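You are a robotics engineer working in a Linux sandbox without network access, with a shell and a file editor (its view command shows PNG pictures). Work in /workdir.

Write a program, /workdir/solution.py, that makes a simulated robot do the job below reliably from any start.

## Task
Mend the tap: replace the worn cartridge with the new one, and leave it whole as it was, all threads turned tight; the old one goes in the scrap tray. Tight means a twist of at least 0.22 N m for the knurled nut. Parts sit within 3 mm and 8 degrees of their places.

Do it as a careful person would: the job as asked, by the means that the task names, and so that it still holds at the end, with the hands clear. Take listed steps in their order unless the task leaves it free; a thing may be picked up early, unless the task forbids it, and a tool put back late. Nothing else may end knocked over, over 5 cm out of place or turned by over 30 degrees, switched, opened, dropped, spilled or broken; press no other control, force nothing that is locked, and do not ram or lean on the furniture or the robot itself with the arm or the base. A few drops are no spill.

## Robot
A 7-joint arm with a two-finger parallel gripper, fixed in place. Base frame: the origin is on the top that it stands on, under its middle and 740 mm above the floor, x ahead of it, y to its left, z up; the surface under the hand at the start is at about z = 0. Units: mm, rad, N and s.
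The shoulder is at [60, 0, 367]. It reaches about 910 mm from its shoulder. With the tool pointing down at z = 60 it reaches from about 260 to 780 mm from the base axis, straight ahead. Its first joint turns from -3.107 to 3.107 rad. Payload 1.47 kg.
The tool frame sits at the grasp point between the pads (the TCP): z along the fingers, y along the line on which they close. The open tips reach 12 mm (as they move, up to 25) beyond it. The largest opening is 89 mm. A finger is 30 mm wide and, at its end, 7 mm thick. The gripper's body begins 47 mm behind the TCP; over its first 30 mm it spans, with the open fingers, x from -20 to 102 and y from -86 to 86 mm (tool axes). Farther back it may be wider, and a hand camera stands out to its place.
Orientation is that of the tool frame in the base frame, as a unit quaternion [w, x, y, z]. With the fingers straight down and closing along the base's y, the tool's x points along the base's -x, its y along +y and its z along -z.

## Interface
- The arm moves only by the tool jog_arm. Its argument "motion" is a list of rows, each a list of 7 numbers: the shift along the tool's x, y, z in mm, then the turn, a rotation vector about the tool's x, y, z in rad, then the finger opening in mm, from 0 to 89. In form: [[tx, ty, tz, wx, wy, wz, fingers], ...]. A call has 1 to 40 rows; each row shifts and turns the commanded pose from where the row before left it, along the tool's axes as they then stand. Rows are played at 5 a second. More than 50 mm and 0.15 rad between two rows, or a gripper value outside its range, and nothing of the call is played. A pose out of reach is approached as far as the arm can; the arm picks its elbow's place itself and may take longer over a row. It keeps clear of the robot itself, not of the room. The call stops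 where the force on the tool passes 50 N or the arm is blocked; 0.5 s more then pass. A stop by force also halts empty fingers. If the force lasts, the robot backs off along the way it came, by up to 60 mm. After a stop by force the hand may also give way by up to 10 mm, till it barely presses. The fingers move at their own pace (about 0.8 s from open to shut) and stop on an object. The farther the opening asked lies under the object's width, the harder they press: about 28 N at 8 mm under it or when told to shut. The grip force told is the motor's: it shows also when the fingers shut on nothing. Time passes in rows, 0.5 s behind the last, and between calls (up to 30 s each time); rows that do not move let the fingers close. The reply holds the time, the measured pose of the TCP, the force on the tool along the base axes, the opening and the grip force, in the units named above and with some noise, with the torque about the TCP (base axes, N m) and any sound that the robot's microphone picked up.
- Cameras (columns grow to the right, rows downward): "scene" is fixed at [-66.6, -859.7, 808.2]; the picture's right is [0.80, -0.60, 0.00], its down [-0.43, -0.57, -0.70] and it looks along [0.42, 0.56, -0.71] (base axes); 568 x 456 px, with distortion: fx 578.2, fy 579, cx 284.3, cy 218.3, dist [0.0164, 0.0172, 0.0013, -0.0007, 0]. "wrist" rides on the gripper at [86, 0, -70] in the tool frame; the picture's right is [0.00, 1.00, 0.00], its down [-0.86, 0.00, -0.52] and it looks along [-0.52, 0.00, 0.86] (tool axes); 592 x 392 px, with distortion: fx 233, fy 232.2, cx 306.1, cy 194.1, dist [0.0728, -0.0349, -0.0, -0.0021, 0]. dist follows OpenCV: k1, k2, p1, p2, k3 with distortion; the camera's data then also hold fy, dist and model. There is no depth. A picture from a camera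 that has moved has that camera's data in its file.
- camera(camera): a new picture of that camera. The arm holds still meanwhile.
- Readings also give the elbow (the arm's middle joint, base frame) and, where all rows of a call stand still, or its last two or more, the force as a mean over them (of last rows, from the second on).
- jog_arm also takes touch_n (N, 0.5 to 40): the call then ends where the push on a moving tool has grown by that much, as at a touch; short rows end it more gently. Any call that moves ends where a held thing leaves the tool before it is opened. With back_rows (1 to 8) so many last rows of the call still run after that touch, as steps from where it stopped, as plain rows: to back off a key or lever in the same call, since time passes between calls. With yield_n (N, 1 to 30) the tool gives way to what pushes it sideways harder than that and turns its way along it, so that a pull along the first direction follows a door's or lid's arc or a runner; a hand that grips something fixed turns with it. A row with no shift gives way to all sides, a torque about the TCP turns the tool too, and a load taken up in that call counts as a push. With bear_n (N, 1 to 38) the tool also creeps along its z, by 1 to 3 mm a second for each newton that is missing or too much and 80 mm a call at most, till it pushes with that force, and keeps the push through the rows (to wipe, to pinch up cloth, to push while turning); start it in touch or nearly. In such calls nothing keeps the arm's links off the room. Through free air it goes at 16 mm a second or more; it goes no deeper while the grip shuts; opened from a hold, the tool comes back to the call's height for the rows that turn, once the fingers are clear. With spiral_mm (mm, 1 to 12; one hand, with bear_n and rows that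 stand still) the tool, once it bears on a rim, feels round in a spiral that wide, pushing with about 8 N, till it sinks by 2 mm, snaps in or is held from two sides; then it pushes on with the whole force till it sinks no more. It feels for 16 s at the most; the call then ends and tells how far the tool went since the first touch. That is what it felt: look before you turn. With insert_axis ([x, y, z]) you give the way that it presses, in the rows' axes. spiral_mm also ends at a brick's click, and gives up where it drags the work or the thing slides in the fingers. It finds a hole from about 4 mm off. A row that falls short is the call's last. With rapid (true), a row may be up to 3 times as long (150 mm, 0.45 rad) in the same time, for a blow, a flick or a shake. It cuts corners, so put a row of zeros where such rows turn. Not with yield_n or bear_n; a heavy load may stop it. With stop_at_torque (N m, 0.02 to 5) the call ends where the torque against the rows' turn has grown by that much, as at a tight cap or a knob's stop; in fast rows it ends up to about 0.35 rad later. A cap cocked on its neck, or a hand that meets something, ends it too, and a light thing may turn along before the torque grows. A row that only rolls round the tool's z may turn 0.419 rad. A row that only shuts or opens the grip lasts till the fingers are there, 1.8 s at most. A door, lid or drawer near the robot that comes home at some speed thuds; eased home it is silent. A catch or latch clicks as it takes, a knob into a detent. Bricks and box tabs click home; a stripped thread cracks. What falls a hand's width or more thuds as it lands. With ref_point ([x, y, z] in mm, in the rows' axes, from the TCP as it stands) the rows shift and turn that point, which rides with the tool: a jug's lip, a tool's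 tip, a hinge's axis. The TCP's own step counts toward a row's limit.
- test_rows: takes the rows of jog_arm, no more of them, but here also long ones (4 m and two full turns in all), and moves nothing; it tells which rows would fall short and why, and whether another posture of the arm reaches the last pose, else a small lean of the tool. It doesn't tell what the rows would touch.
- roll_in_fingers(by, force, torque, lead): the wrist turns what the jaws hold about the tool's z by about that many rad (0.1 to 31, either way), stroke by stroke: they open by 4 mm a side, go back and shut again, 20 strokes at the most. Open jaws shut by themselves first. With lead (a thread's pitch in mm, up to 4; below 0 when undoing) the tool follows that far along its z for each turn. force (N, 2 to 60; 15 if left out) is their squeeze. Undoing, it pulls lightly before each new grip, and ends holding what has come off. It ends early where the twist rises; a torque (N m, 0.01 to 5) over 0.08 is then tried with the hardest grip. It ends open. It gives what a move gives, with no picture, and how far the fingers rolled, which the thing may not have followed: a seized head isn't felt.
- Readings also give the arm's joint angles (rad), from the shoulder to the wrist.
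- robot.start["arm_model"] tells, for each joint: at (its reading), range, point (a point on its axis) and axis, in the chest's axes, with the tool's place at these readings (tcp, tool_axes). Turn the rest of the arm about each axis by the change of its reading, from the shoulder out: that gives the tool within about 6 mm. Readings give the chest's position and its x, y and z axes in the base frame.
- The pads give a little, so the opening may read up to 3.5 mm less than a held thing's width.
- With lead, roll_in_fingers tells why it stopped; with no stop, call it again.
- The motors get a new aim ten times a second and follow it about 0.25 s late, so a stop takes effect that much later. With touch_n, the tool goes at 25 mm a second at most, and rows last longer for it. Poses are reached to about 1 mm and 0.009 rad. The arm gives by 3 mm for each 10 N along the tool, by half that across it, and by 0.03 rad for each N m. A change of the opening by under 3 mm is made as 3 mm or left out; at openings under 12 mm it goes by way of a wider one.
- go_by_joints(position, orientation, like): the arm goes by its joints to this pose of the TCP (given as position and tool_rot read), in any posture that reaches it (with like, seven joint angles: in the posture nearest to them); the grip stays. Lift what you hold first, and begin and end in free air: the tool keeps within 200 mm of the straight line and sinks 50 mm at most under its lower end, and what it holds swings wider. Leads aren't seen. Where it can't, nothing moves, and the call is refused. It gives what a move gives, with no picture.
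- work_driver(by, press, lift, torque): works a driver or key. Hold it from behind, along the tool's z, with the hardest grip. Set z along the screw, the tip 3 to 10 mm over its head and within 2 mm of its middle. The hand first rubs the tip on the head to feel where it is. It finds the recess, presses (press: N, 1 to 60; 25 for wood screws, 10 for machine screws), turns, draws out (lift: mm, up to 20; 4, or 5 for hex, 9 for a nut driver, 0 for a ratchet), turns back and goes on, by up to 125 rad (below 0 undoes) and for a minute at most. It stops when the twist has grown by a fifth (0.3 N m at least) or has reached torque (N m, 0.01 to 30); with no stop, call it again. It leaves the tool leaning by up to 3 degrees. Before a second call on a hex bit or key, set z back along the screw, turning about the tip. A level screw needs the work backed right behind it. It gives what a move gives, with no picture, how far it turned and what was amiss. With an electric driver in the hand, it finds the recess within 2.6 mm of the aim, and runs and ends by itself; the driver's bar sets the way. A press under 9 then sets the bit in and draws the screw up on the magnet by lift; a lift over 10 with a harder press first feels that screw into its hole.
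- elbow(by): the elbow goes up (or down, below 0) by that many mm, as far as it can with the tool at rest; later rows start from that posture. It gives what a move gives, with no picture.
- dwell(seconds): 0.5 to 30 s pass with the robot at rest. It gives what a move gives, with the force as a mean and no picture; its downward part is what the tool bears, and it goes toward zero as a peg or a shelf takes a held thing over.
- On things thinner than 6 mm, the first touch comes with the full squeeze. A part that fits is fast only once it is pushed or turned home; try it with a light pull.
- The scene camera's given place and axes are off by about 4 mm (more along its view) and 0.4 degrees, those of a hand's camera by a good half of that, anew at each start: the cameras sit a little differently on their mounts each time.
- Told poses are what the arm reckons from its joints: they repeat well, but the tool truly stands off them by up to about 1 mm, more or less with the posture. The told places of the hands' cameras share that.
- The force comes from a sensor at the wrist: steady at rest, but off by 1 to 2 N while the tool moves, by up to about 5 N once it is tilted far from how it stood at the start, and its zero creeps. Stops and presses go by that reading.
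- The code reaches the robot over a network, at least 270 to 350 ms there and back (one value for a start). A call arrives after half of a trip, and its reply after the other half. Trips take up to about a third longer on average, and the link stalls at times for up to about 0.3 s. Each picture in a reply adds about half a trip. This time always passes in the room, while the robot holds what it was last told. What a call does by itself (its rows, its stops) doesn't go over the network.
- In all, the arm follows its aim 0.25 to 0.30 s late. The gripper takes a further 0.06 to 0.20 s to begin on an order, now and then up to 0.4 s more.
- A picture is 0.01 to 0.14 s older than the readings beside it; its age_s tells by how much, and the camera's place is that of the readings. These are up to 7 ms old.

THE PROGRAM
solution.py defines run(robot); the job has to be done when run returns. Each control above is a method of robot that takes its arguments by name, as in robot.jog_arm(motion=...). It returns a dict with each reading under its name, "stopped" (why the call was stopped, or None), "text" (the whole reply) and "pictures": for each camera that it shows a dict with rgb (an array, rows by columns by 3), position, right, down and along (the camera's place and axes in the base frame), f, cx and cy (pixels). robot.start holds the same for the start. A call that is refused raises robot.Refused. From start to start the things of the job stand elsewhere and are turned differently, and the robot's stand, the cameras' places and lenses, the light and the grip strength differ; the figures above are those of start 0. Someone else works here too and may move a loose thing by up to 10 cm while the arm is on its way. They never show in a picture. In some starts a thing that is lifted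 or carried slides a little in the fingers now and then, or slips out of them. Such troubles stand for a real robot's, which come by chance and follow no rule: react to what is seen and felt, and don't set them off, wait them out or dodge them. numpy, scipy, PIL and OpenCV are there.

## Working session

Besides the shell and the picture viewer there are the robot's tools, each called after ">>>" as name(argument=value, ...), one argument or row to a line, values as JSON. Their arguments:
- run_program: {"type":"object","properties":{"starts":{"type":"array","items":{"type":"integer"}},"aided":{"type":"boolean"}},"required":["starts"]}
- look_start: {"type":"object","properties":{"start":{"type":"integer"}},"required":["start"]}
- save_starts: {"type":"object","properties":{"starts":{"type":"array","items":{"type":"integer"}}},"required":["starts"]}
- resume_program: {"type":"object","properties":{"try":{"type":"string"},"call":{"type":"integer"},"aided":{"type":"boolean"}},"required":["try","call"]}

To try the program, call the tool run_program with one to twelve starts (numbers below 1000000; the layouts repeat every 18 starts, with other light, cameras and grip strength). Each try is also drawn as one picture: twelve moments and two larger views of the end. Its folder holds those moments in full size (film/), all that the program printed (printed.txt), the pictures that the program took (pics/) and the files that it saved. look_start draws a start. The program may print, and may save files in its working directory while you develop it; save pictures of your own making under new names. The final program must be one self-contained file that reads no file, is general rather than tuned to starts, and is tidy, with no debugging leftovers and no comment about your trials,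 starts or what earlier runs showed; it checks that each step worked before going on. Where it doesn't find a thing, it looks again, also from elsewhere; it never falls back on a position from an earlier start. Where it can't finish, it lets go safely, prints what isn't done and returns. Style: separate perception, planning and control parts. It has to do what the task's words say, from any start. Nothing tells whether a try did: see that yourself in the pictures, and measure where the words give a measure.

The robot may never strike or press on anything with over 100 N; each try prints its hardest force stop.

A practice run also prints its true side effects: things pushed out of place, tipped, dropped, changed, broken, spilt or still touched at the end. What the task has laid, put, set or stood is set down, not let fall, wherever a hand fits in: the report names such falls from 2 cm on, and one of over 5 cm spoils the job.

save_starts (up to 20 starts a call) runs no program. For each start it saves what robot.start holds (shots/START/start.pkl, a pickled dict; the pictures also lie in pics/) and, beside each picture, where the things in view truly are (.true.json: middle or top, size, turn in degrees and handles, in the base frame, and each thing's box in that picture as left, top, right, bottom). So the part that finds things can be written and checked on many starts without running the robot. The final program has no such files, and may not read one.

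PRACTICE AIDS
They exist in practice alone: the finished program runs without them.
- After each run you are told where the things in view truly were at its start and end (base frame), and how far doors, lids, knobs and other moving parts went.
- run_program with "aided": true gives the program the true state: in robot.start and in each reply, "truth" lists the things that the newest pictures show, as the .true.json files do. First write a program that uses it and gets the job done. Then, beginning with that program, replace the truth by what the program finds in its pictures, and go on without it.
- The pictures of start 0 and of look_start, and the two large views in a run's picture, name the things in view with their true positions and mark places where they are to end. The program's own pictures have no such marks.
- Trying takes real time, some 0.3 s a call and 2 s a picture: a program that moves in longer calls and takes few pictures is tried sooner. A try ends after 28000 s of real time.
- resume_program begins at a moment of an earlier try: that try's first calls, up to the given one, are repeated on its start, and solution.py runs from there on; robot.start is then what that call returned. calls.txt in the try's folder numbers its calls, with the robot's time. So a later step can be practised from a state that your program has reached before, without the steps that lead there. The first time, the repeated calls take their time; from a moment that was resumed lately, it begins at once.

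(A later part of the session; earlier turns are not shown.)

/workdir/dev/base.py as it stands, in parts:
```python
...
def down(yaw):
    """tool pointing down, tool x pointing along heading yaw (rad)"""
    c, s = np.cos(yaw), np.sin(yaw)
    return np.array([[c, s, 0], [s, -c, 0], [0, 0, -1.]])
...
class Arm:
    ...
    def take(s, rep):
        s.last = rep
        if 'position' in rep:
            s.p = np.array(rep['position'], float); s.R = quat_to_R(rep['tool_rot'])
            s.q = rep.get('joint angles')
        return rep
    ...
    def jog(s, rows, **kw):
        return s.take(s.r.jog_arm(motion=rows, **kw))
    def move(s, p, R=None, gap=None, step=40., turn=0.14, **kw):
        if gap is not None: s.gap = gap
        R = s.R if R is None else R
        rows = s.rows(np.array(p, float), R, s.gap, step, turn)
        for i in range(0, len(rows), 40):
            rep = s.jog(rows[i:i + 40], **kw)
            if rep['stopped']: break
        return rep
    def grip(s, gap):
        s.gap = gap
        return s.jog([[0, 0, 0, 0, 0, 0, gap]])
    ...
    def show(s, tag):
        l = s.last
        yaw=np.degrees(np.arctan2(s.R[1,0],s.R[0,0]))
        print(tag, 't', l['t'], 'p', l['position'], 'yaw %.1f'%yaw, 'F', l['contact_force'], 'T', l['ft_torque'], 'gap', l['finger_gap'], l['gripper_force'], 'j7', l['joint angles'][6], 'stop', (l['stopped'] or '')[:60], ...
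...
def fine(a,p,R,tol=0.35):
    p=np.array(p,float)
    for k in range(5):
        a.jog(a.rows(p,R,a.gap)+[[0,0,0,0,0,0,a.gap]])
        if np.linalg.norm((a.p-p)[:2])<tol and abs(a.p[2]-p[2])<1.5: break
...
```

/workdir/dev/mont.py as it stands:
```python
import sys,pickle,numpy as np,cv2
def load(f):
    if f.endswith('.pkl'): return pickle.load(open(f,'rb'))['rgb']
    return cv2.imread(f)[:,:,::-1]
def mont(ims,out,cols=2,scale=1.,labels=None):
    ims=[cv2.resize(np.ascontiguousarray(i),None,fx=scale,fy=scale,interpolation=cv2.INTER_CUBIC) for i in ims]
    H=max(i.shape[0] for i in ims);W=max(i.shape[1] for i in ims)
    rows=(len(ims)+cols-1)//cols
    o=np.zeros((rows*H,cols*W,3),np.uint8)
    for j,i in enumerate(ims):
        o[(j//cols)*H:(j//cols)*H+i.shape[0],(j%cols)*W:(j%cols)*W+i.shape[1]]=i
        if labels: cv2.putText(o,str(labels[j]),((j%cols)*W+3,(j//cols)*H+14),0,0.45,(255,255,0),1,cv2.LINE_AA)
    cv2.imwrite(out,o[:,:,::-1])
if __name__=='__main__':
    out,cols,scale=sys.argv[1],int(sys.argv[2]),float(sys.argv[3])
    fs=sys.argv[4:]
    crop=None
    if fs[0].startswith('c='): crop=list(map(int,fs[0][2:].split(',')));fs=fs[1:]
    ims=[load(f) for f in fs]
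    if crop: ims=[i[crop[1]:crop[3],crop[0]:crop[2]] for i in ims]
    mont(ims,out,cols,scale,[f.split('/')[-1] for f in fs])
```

>>> run_program(
  starts=[0],
  aided=true,
)

```text
start 0: the program ran to its end; ended at 373 s after 238 calls; force stops 0; side effects: fx dome is still touched; picture: runs/016_start0/film.png
truly, at the start (base frame, mm): new cartridge middle [476.0, -621.0, 33.0], turned 119.0 degrees; dome cover middle [325.0, -500.0, 104.0], turned -90.0 degrees; tap handle middle [298.0, -500.0, 138.0], turned -90.0 degrees; scrap top [282.0, -183.0, 4.0], turned -122.0 degrees; scrap tray middle [282.0, -183.0, 13.0], turned -122.0 degrees; tap leaflet middle [532.0, -188.0, 133.0], turned -88.0 degrees
truly, at the end (base frame, mm): new cartridge middle [476.0, -621.0, 33.0], turned 119.0 degrees; knurled nut middle [325.0, -500.0, 100.0], turned -90.0 degrees; dome cover middle [326.0, -501.0, 113.0], turned -91.0 degrees; tap handle middle [173.0, -580.0, 16.0], turned -90.0 degrees; worn cartridge middle [323.0, -500.0, 105.0], turned -90.0 degrees; scrap top [282.0, -183.0, 4.0], turned -122.0 degrees; scrap tray middle [282.0, -183.0, 13.0], turned -122.0 degrees; tap leaflet middle [532.0, -188.0, 133.0], turned -88.0 degrees
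3, 144.5] yaw 179.7 F [-0.4, 0.4, 0.7] T [0.0, -0.04, -0.01] gap 28.3 0.2 j7 1.99 stop stopped in row 7: the force on the tool changed by as much a 
bear 26 t 296.1 p [325.9, -503.6, 143.1] yaw 179.8 F [-4.6, 8.4, 27.4] T [0.61, 0.2, 0.01] gap 26.8 7.5 j7 1.977 stop  
9, -170.0, 585.0]
joints allow a turn about the tool's z of: [1.571, -5.76]
chest position: [-0.1, 0.3, 367.0]
chest axes: [[1.0, 0.0, 0.0003], [0.0, 1.0, -0.0005], [-0.0003, 0.0005, 1.0]]
heard: snap
['stopped', 'text', 't', 'position', 'tool_rot', 'contact_force', 'mean force', 'ft_torque', 'finger_gap', 'gripper_force', 'joint angles', 'elbow', "joints allow a turn about the tool's z of", 'chest position', 'chest axes', 'heard', 'truth', 'pictures']
[([325.0, -500.0, 104.0], [90.0, 118.0], -91.0, 0)]
released [([325.0, -500.0, 104.0], [90.0, 118.0], -91.0, 0)]
      > heard: pop
pull after 26 [(117.3, -0.05), (117.3, -0.72), (117.3, -3.33), (117.3, -5.93), (117.3, -6.53), (117.3, -8.81), (117.3, -9.46), (117.4, -11.55), (117.4, -11.53), (117.4, -13.52), (117.4, -13.47), (127.7, 0.04)] [([326.0, -501.0, 114.0], [100.0, 128.0], -91.0, 0)]
down t 331.0 p [324.6, -500.0, 118.7] yaw 179.9 F [0.2, -0.3, 0.3] T [0.02, -0.01, 0.0] gap 52.4 27.4 j7 1.967 stop stopped in row 6: the force on the tool changed by as much a 
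[([325.0, -500.0, 105.0], [91.0, 120.0], -91.0, 0)]
touch t 340.3 p [325.0, -500.8, 144.5] yaw 179.9 F [-0.1, 0.1, 0.2] T [-0.01, -0.01, -0.01] gap 27.9 0.1 j7 1.967 stop stopped in row 7: the force on the tool changed by as much a 
bear 33 t 343.2 p [326.0, -504.7, 143.0] yaw 180.0 F [-5.6, 8.7, 32.9] T [0.88, 0.22, 0.07] gap 30.4 6.6 j7 1.958 stop  
2, -169.0, 582.9]
joints allow a turn about the tool's z of: [1.571, -5.76]
chest position: [-0.1, 0.3, 367.0]
chest axes: [[1.0, 0.0, 0.0004], [0.0, 1.0, -0.0006], [-0.0004, 0.0006, 1.0]]
heard: snap
['stopped', 'text', 't', 'position', 'tool_rot', 'contact_force', 'mean force', 'ft_torque', 'finger_gap', 'gripper_force', 'joint angles', 'elbow', "joints allow a turn about the tool's z of", 'chest position', 'chest axes', 'heard', 'truth', 'pictures']
[([325.0, -500.0, 104.0], [90.0, 118.0], -91.0, 0)]
released [([325.0, -500.0, 104.0], [90.0, 118.0], -91.0, 0)]
      > heard: pop
pull after 33 [(117.0, 0.28), (117.1, -0.86), (117.1, -3.46), (117.1, -5.9), (117.1, -6.54), (117.1, -9.01), (117.1, -9.52), (123.1, -10.54), (125.8, -0.68), (125.8, -0.69), (125.8, -2.44), (125.8, -2.47)] [([326.0, -501.0, 113.0], [99.0, 127.0], -91.0, 0)]
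```

```bash
cd /workdir; grep -v "^chest\|^joints allow\|^\['stopped" runs/016_start0/printed.txt | cut -c1-380
```

```text
tap handle before [([298.0, -500.0, 138.0], [122.0, 154.0], -90.0, 0)]
grip t 11.9 p [325.2, -500.0, 152.8] yaw -180.0 F [-0.2, 0.0, 0.2] T [0.0, -0.07, -0.01] gap 39.5 27.7 j7 2.061 stop  
      > heard: pop
first pull [(152.8, 0.12), (152.8, -1.25), (152.8, -2.66), (152.8, -4.19), (152.8, -5.61), (152.8, -5.79), (152.8, -8.31), (152.9, -8.74), (158.5, -1.46), (157.5, -1.25), (157.7, -1.14)] [([297.0, -500.0, 143.0], [127.0, 159.0], -90.0, 0)]
down t 32.9 p [324.9, -500.5, 154.1] yaw -179.9 F [0.2, 0.3, 0.5] T [0.0, 0.02, 0.0] gap 39.5 28.6 j7 2.061 stop stopped in row 9: the force on the tool changed by as much a 
[([298.0, -500.0, 140.0], [123.0, 156.0], -90.0, 0)]
touch t 47.5 p [325.3, -500.1, 177.1] yaw -180.0 F [-0.2, 0.4, 0.5] T [0.01, -0.01, -0.01] gap 14.1 0.1 j7 2.054 stop stopped in row 11: the force on the tool changed by as much  
bear 20 t 50.4 p [325.5, -502.5, 175.6] yaw -180.0 F [-3.7, 4.3, 19.1] T [0.33, 0.17, -0.01] gap 14.4 1.1 j7 2.054 stop  
9, -166.0, 598.0]
heard: snap
[([298.0, -500.0, 138.0], [122.0, 154.0], -90.0, 0)]
released [([298.0, -500.0, 138.0], [122.0, 154.0], -90.0, 0)]
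pull after 20 [(152.7, -0.12), (152.7, -1.33), (152.7, -2.1), (152.7, -4.13), (152.7, -5.11), (152.7, -6.96), (152.7, -8.08), (152.7, -10.18), (152.7, -10.57), (152.7, -10.56), (152.7, -12.45), (152.7, -12.44)] [([298.0, -500.0, 138.0], [122.0, 155.0], -90.0, 0)]
down t 85.8 p [324.8, -500.0, 153.9] yaw 180.0 F [-0.5, 0.2, 1.0] T [-0.02, -0.04, 0.0] gap 39.5 28.4 j7 2.049 stop stopped in row 15: the force on the tool changed by as much  
[([298.0, -500.0, 140.0], [123.0, 156.0], -90.0, 0)]
touch t 101.4 p [325.0, -500.7, 176.9] yaw -180.0 F [-0.2, -0.1, 0.8] T [-0.02, -0.02, -0.01] gap 14.4 0.2 j7 2.047 stop stopped in row 12: the force on the tool changed by as much  
bear 26 t 104.9 p [325.5, -503.4, 175.6] yaw -179.7 F [-5.9, 9.7, 28.7] T [0.45, 0.22, 0.06] gap 12.0 4.2 j7 2.037 stop  
2, -164.0, 597.9]
heard: snap
[([298.0, -500.0, 138.0], [122.0, 155.0], -90.0, 0)]
released [([298.0, -500.0, 138.0], [122.0, 154.0], -90.0, 0)]
pull after 26 [(152.1, -0.74), (152.1, -3.27), (152.1, -5.78), (152.1, -6.35), (152.1, -8.75), (152.2, -9.37), (152.2, -11.29), (152.2, -12.16), (152.2, -14.19), (152.2, -14.21), (152.2, -15.93), (152.2, -16.03)] [([298.0, -500.0, 138.0], [122.0, 155.0], -90.0, 0)]
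down t 140.2 p [325.0, -500.1, 153.2] yaw 179.9 F [0.0, 0.2, 0.7] T [0.03, 0.01, -0.01] gap 39.5 27.4 j7 2.03 stop stopped in row 16: the force on the tool changed by as much  
[([297.0, -500.0, 140.0], [123.0, 156.0], -90.0, 0)]
touch t 150.2 p [325.2, -500.5, 177.0] yaw 179.9 F [-0.3, 0.1, 0.3] T [-0.01, -0.05, 0.0] gap 14.1 0.0 j7 2.028 stop stopped in row 10: the force on the tool changed by as much  
bear 33 t 153.9 p [325.7, -503.9, 175.6] yaw 180.0 F [-4.4, 5.2, 30.0] T [0.38, 0.17, 0.08] gap 13.7 0.0 j7 2.026 stop  
9, -162.1, 597.0]
heard: snap
[([298.0, -500.0, 138.0], [122.0, 155.0], -90.0, 0)]
released [([298.0, -500.0, 138.0], [122.0, 155.0], -90.0, 0)]
pull after 33 [(151.4, -0.71), (151.4, -3.36), (151.4, -5.74), (151.5, -6.45), (151.5, -8.74), (151.5, -9.43), (151.5, -11.37), (151.5, -11.4), (151.5, -13.33), (151.5, -13.37), (151.5, -15.24), (151.5, -15.25)] [([298.0, -500.0, 138.0], [122.0, 155.0], -90.0, 0)]
dome cover before [([325.0, -500.0, 104.0], [90.0, 118.0], -90.0, 0)]
grip t 209.9 p [325.4, -500.0, 116.8] yaw 179.8 F [0.1, 0.0, -0.1] T [0.02, 0.04, -0.01] gap 52.4 27.5 j7 1.995 stop  
      > heard: pop
first pull [(119.7, -0.13), (118.5, -0.49), (118.5, -0.47), (118.5, -0.47), (119.8, -0.4), (119.8, -0.46), (120.6, -0.51), (121.5, -0.42), (121.5, -0.34), (122.3, -0.48), (122.2, -0.46)] [([325.0, -500.0, 110.0], [96.0, 124.0], -90.0, 0)]
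down t 232.5 p [325.3, -500.2, 118.1] yaw -179.7 F [0.4, 0.5, 0.0] T [0.01, 0.0, -0.01] gap 52.4 27.6 j7 1.991 stop stopped in row 10: the force on the tool changed by as much  
[([325.0, -500.0, 105.0], [91.0, 120.0], -90.0, 0)]
touch t 246.6 p [325.0, -501.2, 144.5] yaw 179.8 F [0.0, 0.2, 0.7] T [0.02, 0.01, -0.01] gap 28.3 0.1 j7 1.998 stop stopped in row 8: the force on the tool changed by as much a 
bear 20 t 249.5 p [325.8, -503.9, 143.1] yaw 179.8 F [-2.6, 3.7, 19.7] T [0.48, 0.13, 0.01] gap 28.9 3.2 j7 1.991 stop  
1, -171.1, 584.8]
heard: snap
[([325.0, -500.0, 104.0], [90.0, 118.0], -90.0, 0)]
released [([325.0, -500.0, 104.0], [90.0, 118.0], -90.0, 0)]
      > heard: pop
pull after 20 [(116.9, -0.22), (116.9, -0.54), (116.9, -3.37), (116.9, -5.66), (116.9, -6.5), (116.9, -8.3), (116.9, -8.69), (116.9, -8.73), (116.9, -10.71), (116.9, -10.65), (121.7, -0.45), (122.5, -0.64)] [([325.0, -500.0, 110.0], [96.0, 124.0], -90.0, 0)]
down t 284.3 p [325.0, -500.4, 118.3] yaw 179.7 F [-0.5, 0.6, 0.3] T [-0.01, -0.02, -0.01] gap 52.4 27.7 j7 1.979 stop stopped in row 11: the force on the tool changed by as much  
[([325.0, -500.0, 105.0], [91.0, 120.0], -90.0, 1)]
touch t 293.1 p [325.2, -500.3, 144.5] yaw 179.7 F [-0.4, 0.4, 0.7] T [0.0, -0.04, -0.01] gap 28.3 0.2 j7 1.99 stop stopped in row 7: the force on the tool changed by as much a 
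bear 26 t 296.1 p [325.9, -503.6, 143.1] yaw 179.8 F [-4.6, 8.4, 27.4] T [0.61, 0.2, 0.01] gap 26.8 7.5 j7 1.977 stop  
9, -170.0, 585.0]
heard: snap
[([325.0, -500.0, 104.0], [90.0, 118.0], -91.0, 0)]
released [([325.0, -500.0, 104.0], [90.0, 118.0], -91.0, 0)]
      > heard: pop
pull after 26 [(117.3, -0.05), (117.3, -0.72), (117.3, -3.33), (117.3, -5.93), (117.3, -6.53), (117.3, -8.81), (117.3, -9.46), (117.4, -11.55), (117.4, -11.53), (117.4, -13.52), (117.4, -13.47), (127.7, 0.04)] [([326.0, -501.0, 114.0], [100.0, 128.0], -91.0, 0)]
down t 331.0 p [324.6, -500.0, 118.7] yaw 179.9 F [0.2, -0.3, 0.3] T [0.02, -0.01, 0.0] gap 52.4 27.4 j7 1.967 stop stopped in row 6: the force on the tool changed by as much a 
[([325.0, -500.0, 105.0], [91.0, 120.0], -91.0, 0)]
touch t 340.3 p [325.0, -500.8, 144.5] yaw 179.9 F [-0.1, 0.1, 0.2] T [-0.01, -0.01, -0.01] gap 27.9 0.1 j7 1.967 stop stopped in row 7: the force on the tool changed by as much a 
bear 33 t 343.2 p [326.0, -504.7, 143.0] yaw 180.0 F [-5.6, 8.7, 32.9] T [0.88, 0.22, 0.07] gap 30.4 6.6 j7 1.958 stop  
2, -169.0, 582.9]
heard: snap
[([325.0, -500.0, 104.0], [90.0, 118.0], -91.0, 0)]
released [([325.0, -500.0, 104.0], [90.0, 118.0], -91.0, 0)]
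      > heard: pop
pull after 33 [(117.0, 0.28), (117.1, -0.86), (117.1, -3.46), (117.1, -5.9), (117.1, -6.54), (117.1, -9.01), (117.1, -9.52), (123.1, -10.54), (125.8, -0.68), (125.8, -0.69), (125.8, -2.44), (125.8, -2.47)] [([326.0, -501.0, 113.0], [99.0, 127.0], -91.0, 0)]
```

```bash
cd /workdir; grep -l "heard" runs/*/printed.txt runs/*/calls.txt; cat dev/e6.py; cat runs/006_start0/printed.txt | cut -c1-250 | head -60; cat runs/006_start0/calls.txt | head -80
```

```text
runs/015_start0/printed.txt
runs/016_start0/printed.txt
def run(robot):
    a = Arm(robot)
    T = {t['name']: t for t in robot.start['truth']}
    c = np.array(T['dome cover']['centre']); phi=np.radians(T['dome cover']['yaw']-90)
    f=np.array([np.cos(phi),np.sin(phi),0]); s=np.array([-f[1],f[0],0]); Z=np.array([0,0,1.]); c[2]=0
    k=0
    def at(df,ds,z,dy):
        nonlocal k
        a.move(c+df*f+ds*s+z*Z,down(phi+dy)); a.take(robot.dwell(seconds=0.5)); a.show('v'); a.shot('v%02d'%k); k+=1
    a.move(c+330*Z+40*f,down(phi))
    for v in [(40,0,330,0),(-60,0,300,0),(0,90,260,0),(0,-90,260,0),(0,0,240,0.8),(0,0,240,1.6),(0,0,185,1.6),(0,0,185,0.8),(0,0,185,0),(-40,0,185,0),(0,0,185,-0.7),(40,0,185,-0.7),(0,0,240,-0.7),(60,0,185,0),(0,0,240,0)]: at(*v)
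    # hand seen by the scene camera
    sc=robot.start['pictures']['scene']; al=np.array(sc['along']); h=np.arctan2(al[1],al[0])
    p=c+130*f+200*Z
    a.move(p,down(phi))
    for i,y in enumerate((h+np.pi,h+np.pi/2)):
        for g in (89,45):
            a.move(p,down(y),gap=g); a.grip(g); a.shot(f'hand{i}_{g}','scene')
up t 287.7 p [325.2, -499.7, 190.3] yaw 23.5 F [0.0, 0.1, -0.8] T [0.0, 0.0, -0.01] gap 46.0 28.0 j7 -1.417 stop  
turned t 290.8 p [325.6, -499.9, 190.1] yaw -159.8 F [-0.1, 0.2, -0.6] T [0.0, -0.01, 0.0] gap 46.0 27.9 j7 1.55 stop  
nut down t 297.8 p [199.9, -400.5, 26.9] yaw -179.9 F [0.4, -0.1, 0.0] T [0.01, 0.03, -0.01] gap 46.0 27.6 j7 1.44 stop stopped in row 11: the force on the tool changed by as much  
     {'name': 'new cartridge', 'centre': [476.0, -621.0, 33.0], 'size': [33.0, 36.0, 66.0], 'yaw': 119.0, 'tilt': 0, 'foot_top_z': [0.0, 66.0]}
     {'name': 'knurled nut', 'centre': [199.0, -400.0, 8.0], 'size': [46.0, 46.0, 16.0], 'yaw': 90.0, 'tilt': 0, 'foot_top_z': [0.0, 16.0]}
     {'name': 'dome cover', 'centre': [200.0, -482.0, 14.0], 'size': [53.0, 53.0, 28.0], 'yaw': -90.0, 'tilt': 0, 'foot_top_z': [0.0, 28.0]}
     {'name': 'tap handle', 'centre': [173.0, -580.0, 16.0], 'size': [40.0, 95.0, 32.0], 'yaw': -90.0, 'tilt': 0, 'foot_top_z': [0.0, 32.0]}
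     {'name': 'worn cartridge', 'centre': [323.0, -500.0, 105.0], 'size': [33.0, 36.0, 66.0], 'yaw': -90.0, 'tilt': 0, 'foot_top_z': [72.0, 138.0]}
grip t 315.4 p [325.2, -500.3, 135.1] yaw 179.9 F [0.1, -0.2, -0.3] T [0.0, 0.0, 0.0] gap 23.9 25.9 j7 1.78 stop  
pull t 317.6 p [325.4, -500.4, 138.8] yaw 179.9 F [0.1, 0.0, -0.8] T [0.01, 0.02, -0.02] gap 23.9 25.3 j7 1.784 stop  
pull t 319.4 p [325.5, -500.0, 142.8] yaw 179.9 F [0.1, 0.0, -0.7] T [0.02, 0.03, -0.01] gap 23.9 25.5 j7 1.785 stop  
pull t 321.1 p [325.6, -500.7, 146.9] yaw 179.9 F [-0.5, 0.4, -0.7] T [0.06, 0.03, -0.01] gap 23.9 26.1 j7 1.791 stop  
pull t 322.8 p [325.6, -500.6, 150.7] yaw 179.9 F [0.3, 0.2, -1.0] T [-0.01, 0.05, -0.01] gap 23.9 25.0 j7 1.792 stop  
pull t 324.5 p [325.5, -500.3, 154.9] yaw 179.9 F [0.1, 0.1, -0.8] T [0.0, 0.03, -0.01] gap 23.9 25.2 j7 1.794 stop  
up t 325.8 p [324.7, -499.2, 199.8] yaw 180.0 F [0.2, -0.2, -0.8] T [0.04, 0.03, -0.01] gap 23.9 25.8 j7 1.834 stop  
     {'name': 'new cartridge', 'centre': [476.0, -621.0, 33.0], 'size': [33.0, 36.0, 66.0], 'yaw': 119.0, 'tilt': 0, 'foot_top_z': [0.0, 66.0]}
     {'name': 'knurled nut', 'centre': [199.0, -400.0, 8.0], 'size': [46.0, 46.0, 16.0], 'yaw': 90.0, 'tilt': 0, 'foot_top_z': [0.0, 16.0]}
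     {'name': 'dome cover', 'centre': [200.0, -482.0, 14.0], 'size': [53.0, 53.0, 28.0], 'yaw': -90.0, 'tilt': 0, 'foot_top_z': [0.0, 28.0]}
     {'name': 'tap handle', 'centre': [173.0, -580.0, 16.0], 'size': [40.0, 95.0, 32.0], 'yaw': -90.0, 'tilt': 0, 'foot_top_z': [0.0, 32.0]}
     {'name': 'worn cartridge', 'centre': [323.0, -500.0, 170.0], 'size': [33.0, 36.0, 66.0], 'yaw': -90.0, 'tilt': 0, 'foot_top_z': [137.0, 203.0]}
cart down t 333.7 p [282.4, -183.5, 66.8] yaw 180.0 F [0.1, -0.2, 0.7] T [0.03, 0.03, -0.01] gap 23.9 25.3 j7 2.136 stop stopped in row 11: the force on the tool changed by as much  
     {'name': 'new cartridge', 'centre': [476.0, -621.0, 33.0], 'size': [33.0, 36.0, 66.0], 'yaw': 119.0, 'tilt': 0, 'foot_top_z': [0.0, 66.0]}
     {'name': 'knurled nut', 'centre': [199.0, -400.0, 8.0], 'size': [46.0, 46.0, 16.0], 'yaw': 90.0, 'tilt': 0, 'foot_top_z': [0.0, 16.0]}
     {'name': 'dome cover', 'centre': [200.0, -482.0, 14.0], 'size': [53.0, 53.0, 28.0], 'yaw': -90.0, 'tilt': 0, 'foot_top_z': [0.0, 28.0]}
     {'name': 'tap handle', 'centre': [173.0, -580.0, 16.0], 'size': [40.0, 95.0, 32.0], 'yaw': -90.0, 'tilt': 0, 'foot_top_z': [0.0, 32.0]}
     {'name': 'worn cartridge', 'centre': [281.0, -183.0, 37.0], 'size': [33.0, 36.0, 66.0], 'yaw': -90.0, 'tilt': 0, 'foot_top_z': [4.0, 70.0]}
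1 2.4 s jog_arm
2 3.7 s dwell
3 5.1 s dwell
4 6.2 s jog_arm
5 7.3 s jog_arm
6 8.4 s jog_arm
7 9.5 s jog_arm
8 10.6 s jog_arm
9 11.7 s jog_arm
10 12.9 s jog_arm
11 14.0 s jog_arm
12 15.1 s jog_arm
13 17.4 s jog_arm
14 18.5 s jog_arm
15 20.0 s jog_arm
16 22.7 s jog_arm
17 23.9 s jog_arm
18 25.4 s jog_arm
19 26.9 s jog_arm
20 28.3 s jog_arm
21 29.4 s jog_arm
22 30.9 s jog_arm
23 32.5 s jog_arm
24 33.9 s jog_arm
25 35.1 s jog_arm
26 36.4 s jog_arm
27 37.9 s jog_arm
28 39.3 s jog_arm
29 40.4 s jog_arm
30 41.9 s jog_arm
31 43.4 s jog_arm
32 45.2 s jog_arm
33 46.3 s jog_arm
34 47.6 s jog_arm
35 49.2 s jog_arm
36 50.5 s jog_arm
37 51.6 s jog_arm
38 53.0 s jog_arm
39 54.5 s jog_arm
40 55.9 s jog_arm
41 57.0 s jog_arm
42 58.3 s jog_arm
43 59.8 s jog_arm
44 61.2 s jog_arm
45 62.3 s jog_arm
46 64.4 s jog_arm
47 65.9 s jog_arm
48 67.2 s jog_arm
49 68.3 s jog_arm
50 68.7 s camera
51 70.6 s jog_arm
52 72.1 s jog_arm
53 73.6 s jog_arm
54 75.2 s jog_arm
55 76.7 s jog_arm
56 78.2 s jog_arm
57 79.7 s jog_arm
58 81.2 s jog_arm
59 82.8 s jog_arm
60 84.2 s jog_arm
61 86.1 s jog_arm
62 88.1 s jog_arm
63 91.7 s jog_arm
64 93.2 s jog_arm
65 94.7 s jog_arm
66 95.1 s camera
67 97.6 s jog_arm
68 99.5 s jog_arm
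69 100.8 s jog_arm
70 105.4 s jog_arm
71 107.1 s jog_arm
72 108.4 s jog_arm
73 111.9 s jog_arm
74 113.5 s jog_arm
75 114.9 s jog_arm
76 117.7 s jog_arm
77 119.4 s jog_arm
78 120.7 s jog_arm
79 123.1 s jog_arm
80 124.8 s jog_arm
```

```bash
cd /workdir; python3 - <<'EOF'
import re
s=open('dev/base.py').read()
s=s.replace("""        s.last = rep
""","""        s.last = rep
        if rep.get('heard'): print('   HEARD', rep['heard'], 't', rep.get('t'))
""")
open('dev/base.py','w').write(s)
EOF
cat > dev/e16.py <<'EOF'
def zz(a,n):
    rep=a.r.camera(camera='wrist')
    return [(t['centre'],t['foot_top_z'],t['yaw'],t['tilt']) for t in rep['truth'] if t['name']==n]
def pull(a,n,tag,k=10):
    out=[]
    for i in range(k):
        a.jog([[0,0,-0.5,0,0,0,a.gap]]+[[0,0,0,0,0,0,a.gap]]*2); out.append((a.last['position'][2],a.last['mean force'][2]))
    print(tag,out,zz(a,n))
def park(a,xy,z,g,D):
    a.move([a.p[0],a.p[1],220],a.R); a.move([*xy,220],D); a.move([*xy,z+15],D)
    a.jog([[0,0,1.5,0,0,0,0]]*30,touch_n=3); a.grip(g); a.move([*xy,220],D)
def run(robot):
    a = Arm(robot); a.gap=70
    c = np.array([325.0,-500.1,0]); D=down(np.pi)
    a.move([c[0],c[1],220],D)
    for n,z,g,xy in (('tap handle',152,70,(200,-590)),('dome cover',117,80,(200,-490))):
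        a.move([c[0],c[1],220],D,gap=g); fine(a,[c[0],c[1],z],D); a.grip(0); a.show('grip')
        a.jog([[0,0,-1.5,0,0,0,0]]*12); a.show('pulled')
        park(a,xy,28,g,D)
    a.move([c[0],c[1],220],D,gap=70); fine(a,[c[0],c[1],118],D)
    for k in range(5):
        a.take(robot.roll_in_fingers(by=-6.28,force=30,torque=1.0,lead=-1.5)); a.show('roll'); print(a.last['text'][-400:])
        if 'come off' in (a.last['stopped'] or ''): break
    a.gap=0; a.move([a.p[0],a.p[1],190],a.R)
    y=np.arctan2(a.R[1,0],a.R[0,0]); print('yaw',y,a.last["joints allow a turn about the tool's z of"])
    a.move(a.p,down(y+(np.pi-y)%(2*np.pi)/2 if False else y)); 
    j=a.q[6]; need=2.06-j
    n=int(abs(need)/0.3)+1
    a.jog([[0,0,0,0,0,need/n,0]]*n); a.show('turned')
    park(a,(200,-400),28,70,D)
    a.move([c[0],c[1],220],D,gap=50); fine(a,[c[0],c[1],134.3],D); a.grip(0); a.show('cart')
    n='worn cartridge'
    pull(a,n,'first pull',10)
    a.move([c[0],c[1],145],D)
    a.jog([[0,0,1.,0,0,0,0]]*16,touch_n=5,yield_n=1.5); a.show('down'); print(zz(a,n))
    for f in (10,18):
        a.jog([[0,0,0,0,0,0,0]]*8,bear_n=f,yield_n=1.5); a.show('bear %s'%f); print(zz(a,n))
    a.grip(50); a.move([c[0],c[1],170],D); a.grip(0); fine(a,[c[0],c[1],168],D)
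    a.jog([[0,0,1.,0,0,0,0]]*12,touch_n=3); a.show('touch'); 
    a.jog([[0,0,0,0,0,0,0]]*10,bear_n=28); a.show('bear'); print(zz(a,n))
    a.move([c[0],c[1],175],D); a.grip(50);  fine(a,[c[0],c[1],134.3],D); a.grip(0); a.show('cart')
    pull(a,n,'second pull',10)
EOF
cat dev/base.py dev/e16.py > solution.py
```

```text
(no output)
```

>>> run_program(
  starts=[0],
  aided=true,
)

```text
start 0: the program ran to its end; ended at 270 s after 98 calls; force stops 0; side effects: fx worn is still touched; picture: runs/017_start0/film.png
truly, at the start (base frame, mm): new cartridge middle [476.0, -621.0, 33.0], turned 119.0 degrees; dome cover middle [325.0, -500.0, 104.0], turned -90.0 degrees; tap handle middle [298.0, -500.0, 138.0], turned -90.0 degrees; scrap top [282.0, -183.0, 4.0], turned -122.0 degrees; scrap tray middle [282.0, -183.0, 13.0], turned -122.0 degrees; tap leaflet middle [532.0, -188.0, 133.0], turned -88.0 degrees
truly, at the end (base frame, mm): new cartridge middle [476.0, -621.0, 33.0], turned 119.0 degrees; knurled nut middle [200.0, -400.0, 8.0], turned 90.0 degrees; dome cover middle [200.0, -491.0, 14.0], turned -90.0 degrees; tap handle middle [171.0, -590.0, 16.0], turned -90.0 degrees; worn cartridge middle [323.0, -500.0, 110.0], turned -92.0 degrees; scrap top [282.0, -183.0, 4.0], turned -122.0 degrees; scrap tray middle [282.0, -183.0, 13.0], turned -122.0 degrees; tap leaflet middle [532.0, -188.0, 133.0], turned -88.0 degrees
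4]
elbow: [154.9, -186.1, 579.1]
chest position: [-0.0, 0.1, 367.0]
chest axes: [[1.0, 0.0, 0.0], [0.0, 1.0, 0.0], [0.0, 0.0, 1.0]]
fingers rolled: -6.283
strokes: 4
roll t 168.5 p [325.1, -499.9, 128.7] yaw 129.7 F [0.2, -0.1, -0.7] T [0.01, 0.03, 0.0] gap 46.0 28.0 j7 -3.063 stop it has come off its thread and is still held 
25, 0.905, -0.003]
contact_force: [0.2, -0.1, -0.7]
ft_torque: [0.01, 0.03, 0.0]
finger_gap: 46.0
gripper_force: 28.0
joint angles: [-1.511, 0.654, 0.485, 1.815, -0.433, 0.782, -3.063]
elbow: [97.1, -212.9, 570.9]
chest position: [-0.0, 0.1, 367.0]
chest axes: [[1.0, 0.0, 0.0], [0.0, 1.0, 0.0], [0.0, 0.0, 1.0]]
fingers rolled: -2.269
strokes: 2
stopped: it has come off its thread and is still held
yaw 2.263460724182503 [6.283, -0.349]
turned t 175.4 p [325.1, -500.0, 191.1] yaw -163.8 F [0.3, -0.4, -0.5] T [0.07, 0.05, -0.01] gap 46.0 27.8 j7 1.665 stop  
cart t 197.7 p [325.8, -499.8, 134.4] yaw 180.0 F [-0.2, -0.3, -0.2] T [0.02, 0.03, -0.01] gap 23.9 27.9 j7 1.909 stop  
first pull [(135.1, -0.31), (135.1, -0.32), (136.1, -0.47), (136.0, -0.42), (136.9, -0.72), (137.5, -0.73), (137.5, -0.73), (138.7, -0.72), (138.7, -0.76), (139.6, -0.67)] [([324.0, -500.0, 110.0], [77.0, 143.0], -90.0, 0)]
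down t 218.2 p [325.2, -500.7, 134.3] yaw 180.0 F [0.0, 0.4, 0.3] T [0.01, 0.02, -0.01] gap 23.9 28.3 j7 1.897 stop stopped in row 15: the force on the tool changed by as much  
[([323.0, -501.0, 105.0], [72.0, 138.0], -90.0, 0)]
bear 10 t 221.3 p [325.4, -500.5, 134.1] yaw 180.0 F [0.1, 0.7, 9.8] T [0.05, 0.0, -0.01] gap 23.9 27.3 j7 1.901 stop  
[([323.0, -501.0, 105.0], [72.0, 138.0], -90.0, 0)]
bear 18 t 224.3 p [325.3, -500.5, 134.0] yaw 179.9 F [-0.5, 0.8, 18.1] T [0.04, 0.11, -0.01] gap 23.9 27.8 j7 1.899 stop  
[([323.0, -501.0, 105.0], [72.0, 138.0], -90.0, 0)]
touch t 238.3 p [324.2, -500.8, 157.5] yaw 179.8 F [0.2, 0.2, 0.2] T [0.02, 0.0, 0.0] gap 8.7 27.9 j7 1.906 stop stopped in row 12: the force on the tool changed by as much  
bear t 241.3 p [325.1, -501.6, 151.1] yaw 179.8 F [-5.8, 14.4, 28.0] T [0.38, 0.1, 0.01] gap 9.1 27.8 j7 1.897 stop  
[([324.0, -501.0, 105.0], [72.0, 139.0], -90.0, 2)]
cart t 253.7 p [324.3, -500.3, 134.6] yaw -179.7 F [0.0, -0.1, 0.2] T [0.05, 0.03, 0.0] gap 23.9 27.8 j7 1.888 stop  
second pull [(134.6, 0.19), (135.5, -0.22), (135.5, -0.19), (136.2, -0.37), (137.3, -0.71), (137.3, -0.69), (138.0, -0.69), (137.9, -0.74), (138.7, -0.91), (139.4, -0.84)] [([323.0, -500.0, 110.0], [77.0, 143.0], -92.0, 0)]
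```

```bash
cd /workdir; grep -v "^chest\|^joints allow\|^\['stopped" runs/017_start0/printed.txt | cut -c1-380
```

```text
grip t 12.6 p [325.3, -499.9, 152.6] yaw -179.9 F [0.8, 2.8, 0.4] T [-0.08, 0.02, -0.03] gap 39.5 27.2 j7 2.056 stop  
   HEARD pop t 15.9
pulled t 15.9 p [324.7, -501.2, 169.7] yaw 180.0 F [0.0, 0.2, -0.8] T [-0.03, 0.0, -0.01] gap 39.5 27.9 j7 2.053 stop  
grip t 38.5 p [324.5, -500.0, 116.4] yaw 179.5 F [-0.1, 0.1, 0.3] T [0.0, -0.01, 0.0] gap 52.4 27.8 j7 2.051 stop  
   HEARD pop t 41.8
pulled t 41.8 p [324.7, -500.0, 134.5] yaw 179.5 F [0.1, -0.2, -0.4] T [0.03, 0.01, -0.02] gap 52.4 28.0 j7 2.049 stop  
roll t 84.1 p [325.7, -500.2, 120.2] yaw -0.1 F [-0.3, -0.1, -0.1] T [0.02, -0.05, -0.01] gap 69.5 0.1 j7 -0.871 stop  
ol_rot: [-0.001, 1.0, -0.001, -0.002]
contact_force: [-0.3, -0.1, -0.1]
mean force: [-0.34, -0.23, -0.14]
ft_torque: [0.02, -0.05, -0.01]
finger_gap: 69.5
gripper_force: 0.1
joint angles: [-1.4, 0.642, 0.354, 1.82, -0.318, 0.738, -0.871]
elbow: [113.9, -208.8, 571.9]
fingers rolled: -6.283
strokes: 3
roll t 122.0 p [325.8, -500.3, 122.0] yaw -0.1 F [-0.4, -0.3, -0.2] T [0.06, -0.06, -0.01] gap 69.5 0.1 j7 -0.99 stop  
_rot: [-0.001, 1.0, -0.001, -0.002]
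contact_force: [-0.4, -0.3, -0.2]
mean force: [-0.11, -0.32, -0.16]
ft_torque: [0.06, -0.06, -0.01]
finger_gap: 69.5
gripper_force: 0.1
joint angles: [-1.222, 0.609, 0.155, 1.827, -0.138, 0.719, -0.99]
elbow: [138.9, -195.0, 577.9]
fingers rolled: -6.283
strokes: 4
roll t 159.9 p [325.3, -500.1, 123.9] yaw -0.5 F [0.0, 0.0, -0.5] T [0.0, 0.01, 0.0] gap 69.5 0.1 j7 -1.044 stop  
 123.9]
tool_rot: [0.0, 1.0, -0.004, -0.006]
contact_force: [0.0, 0.0, -0.5]
mean force: [-0.1, 0.07, -0.39]
ft_torque: [0.0, 0.01, 0.0]
finger_gap: 69.5
gripper_force: 0.1
joint angles: [-1.108, 0.6, 0.031, 1.827, -0.044, 0.721, -1.044]
elbow: [154.9, -186.1, 579.1]
fingers rolled: -6.283
strokes: 4
roll t 168.5 p [325.1, -499.9, 128.7] yaw 129.7 F [0.2, -0.1, -0.7] T [0.01, 0.03, 0.0] gap 46.0 28.0 j7 -3.063 stop it has come off its thread and is still held 
25, 0.905, -0.003]
contact_force: [0.2, -0.1, -0.7]
ft_torque: [0.01, 0.03, 0.0]
finger_gap: 46.0
gripper_force: 28.0
joint angles: [-1.511, 0.654, 0.485, 1.815, -0.433, 0.782, -3.063]
elbow: [97.1, -212.9, 570.9]
fingers rolled: -2.269
strokes: 2
stopped: it has come off its thread and is still held
yaw 2.263460724182503 [6.283, -0.349]
turned t 175.4 p [325.1, -500.0, 191.1] yaw -163.8 F [0.3, -0.4, -0.5] T [0.07, 0.05, -0.01] gap 46.0 27.8 j7 1.665 stop  
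cart t 197.7 p [325.8, -499.8, 134.4] yaw 180.0 F [-0.2, -0.3, -0.2] T [0.02, 0.03, -0.01] gap 23.9 27.9 j7 1.909 stop  
first pull [(135.1, -0.31), (135.1, -0.32), (136.1, -0.47), (136.0, -0.42), (136.9, -0.72), (137.5, -0.73), (137.5, -0.73), (138.7, -0.72), (138.7, -0.76), (139.6, -0.67)] [([324.0, -500.0, 110.0], [77.0, 143.0], -90.0, 0)]
down t 218.2 p [325.2, -500.7, 134.3] yaw 180.0 F [0.0, 0.4, 0.3] T [0.01, 0.02, -0.01] gap 23.9 28.3 j7 1.897 stop stopped in row 15: the force on the tool changed by as much  
[([323.0, -501.0, 105.0], [72.0, 138.0], -90.0, 0)]
bear 10 t 221.3 p [325.4, -500.5, 134.1] yaw 180.0 F [0.1, 0.7, 9.8] T [0.05, 0.0, -0.01] gap 23.9 27.3 j7 1.901 stop  
[([323.0, -501.0, 105.0], [72.0, 138.0], -90.0, 0)]
bear 18 t 224.3 p [325.3, -500.5, 134.0] yaw 179.9 F [-0.5, 0.8, 18.1] T [0.04, 0.11, -0.01] gap 23.9 27.8 j7 1.899 stop  
[([323.0, -501.0, 105.0], [72.0, 138.0], -90.0, 0)]
touch t 238.3 p [324.2, -500.8, 157.5] yaw 179.8 F [0.2, 0.2, 0.2] T [0.02, 0.0, 0.0] gap 8.7 27.9 j7 1.906 stop stopped in row 12: the force on the tool changed by as much  
bear t 241.3 p [325.1, -501.6, 151.1] yaw 179.8 F [-5.8, 14.4, 28.0] T [0.38, 0.1, 0.01] gap 9.1 27.8 j7 1.897 stop  
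[([324.0, -501.0, 105.0], [72.0, 139.0], -90.0, 2)]
cart t 253.7 p [324.3, -500.3, 134.6] yaw -179.7 F [0.0, -0.1, 0.2] T [0.05, 0.03, 0.0] gap 23.9 27.8 j7 1.888 stop  
second pull [(134.6, 0.19), (135.5, -0.22), (135.5, -0.19), (136.2, -0.37), (137.3, -0.71), (137.3, -0.69), (138.0, -0.69), (137.9, -0.74), (138.7, -0.91), (139.4, -0.84)] [([323.0, -500.0, 110.0], [77.0, 143.0], -92.0, 0)]
```

```bash
cd /workdir; python3 - <<'EOF'
import pickle,numpy as np,json
s=pickle.load(open('shots/0/start.pkl','rb'))
print(s.keys()); print(s['arm_model'])
for i in range(18):
    s=pickle.load(open(f'shots/{i}/start.pkl','rb'))
    T={t['name']:t for t in json.load(open(f'shots/{i}/pics/000_scene.true.json'))['things']}
    c=np.array(T['dome cover']['centre'][:2]); 
    out=[]
    for n,t in T.items():
        if n in ('tap leaflet','tool box','scrap tray'):
            y=np.radians(t['yaw']); R=np.array([[np.cos(y),-np.sin(y)],[np.sin(y),np.cos(y)]])
            l=R.T@(c-np.array(t['centre'][:2]))
            out.append(f"{n[-4:]} {t['centre'][:2]} yaw {t['yaw']} tap-in-local {l.round()} ")
    print(i,s['position'],s['joint angles'][6],*out)
EOF
grep -n "test_rows" dev/*.py | head
```

```text
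dict_keys(['stopped', 'text', 't', 'position', 'tool_rot', 'contact_force', 'ft_torque', 'finger_gap', 'gripper_force', 'joint angles', 'elbow', 'chest position', 'chest axes', 'pictures', 'arm_model'])
{'at': [-1.02102, -0.54, 0.09146, 2.44364, 0.04992, 1.23639, 2.18271], 'range': [[-3.05433, 3.05433], [-2.02458, 2.05949], [-3.05433, 3.05433], [-0.05236, 3.15905], [-3.05433, 3.05433], [-1.65806, 3.10669], [-3.05433, 3.05433]], 'point': [[60.0, 0.0, 0.0], [60.0, 0.0, 0.0], [-18.7, 128.4, 251.3], [8.8, 92.7, 278.2], [212.4, -190.7, 239.0], [212.4, -190.7, 239.0], [256.1, -252.9, 142.0]], 'axis': [[0.0, 0.0, 1.0], [0.8526, 0.5226, 0.0], [-0.2687, 0.4384, 0.8577], [0.8081, 0.5871, -0.0469], [0.5427, -0.7732, -0.3281], [0.8185, 0.5745, 0.0001], [0.0002, -0.0001, -1.0]], 'slides': [False, False, False, False, False, False, False], 'tcp': [256.1, -252.9, -7.8], 'tool_axes': [[-1.0, 0.0, -0.0002], [0.0, 1.0, -0.0001], [0.0002, -0.0001, -1.0]]}
0 [256.0, -253.0, 359.1] 2.183 tray [282.0, -183.0] yaw -122.0 tap-in-local [246. 204.]  flet [532.0, -188.0] yaw -88.0 tap-in-local [ 305. -218.] 
1 [421.7, -191.5, 342.0] 2.555 tray [375.0, -216.0] yaw 146.0 tap-in-local [ 84. 188.]  flet [293.0, -514.0] yaw -177.0 tap-in-local [  83. -194.] 
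2 [368.0, 133.7, 387.2] -2.443 flet [649.0, 236.0] yaw -131.0 tap-in-local [ 114. -175.] 
3 [410.0, 34.8, 363.7] -2.405
4 [406.8, -168.3, 423.6] 2.609
5 [-38.9, -505.7, 351.9] 1.372
6 [361.0, 393.5, 389.0] -2.218 flet [486.0, 315.0] yaw -89.0 tap-in-local [ 112. -163.]  tray [290.0, 452.0] yaw -51.0 tap-in-local [ 218. -131.] 
7 [343.4, -204.3, 414.2] 2.482
8 [473.3, 140.8, 356.2] -2.421 tray [297.0, 328.0] yaw 9.0 tap-in-local [242. -92.] 
9 [450.5, 279.4, 418.6] -2.52 flet [636.0, 108.0] yaw -130.0 tap-in-local [ 312. -176.]  tray [382.0, 246.0] yaw -147.0 tap-in-local [212. 177.] 
10 [413.6, 316.4, 318.6] -2.41 tray [618.0, 232.0] yaw -154.0 tap-in-local [268. 148.] 
11 [460.5, 73.0, 339.2] -2.449
12 [415.8, -247.4, 394.2] 2.519 flet [437.0, -421.0] yaw -169.0 tap-in-local [ 195. -238.]  tray [511.0, -171.0] yaw 147.0 tap-in-local [231. 215.] 
13 [413.2, -209.0, 321.9] 2.585 flet [672.0, -69.0] yaw -120.0 tap-in-local [ 119. -237.] 
14 [394.9, 359.7, 350.8] -2.316
15 [215.4, 316.3, 356.2] -2.066
16 [388.9, 366.0, 371.4] -2.299
17 [399.2, 72.1, 366.5] -2.477 flet [742.0, 127.0] yaw -133.0 tap-in-local [ 257. -218.] 
```

```bash
cd /workdir; python3 dev/mont.py /tmp/m.png 4 0.85 $(for i in 0 1 2 3 4 5 6 7 8 9 10 11; do echo shots/$i/pics/000_scene.png; done)
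```

```text
(no output)
```

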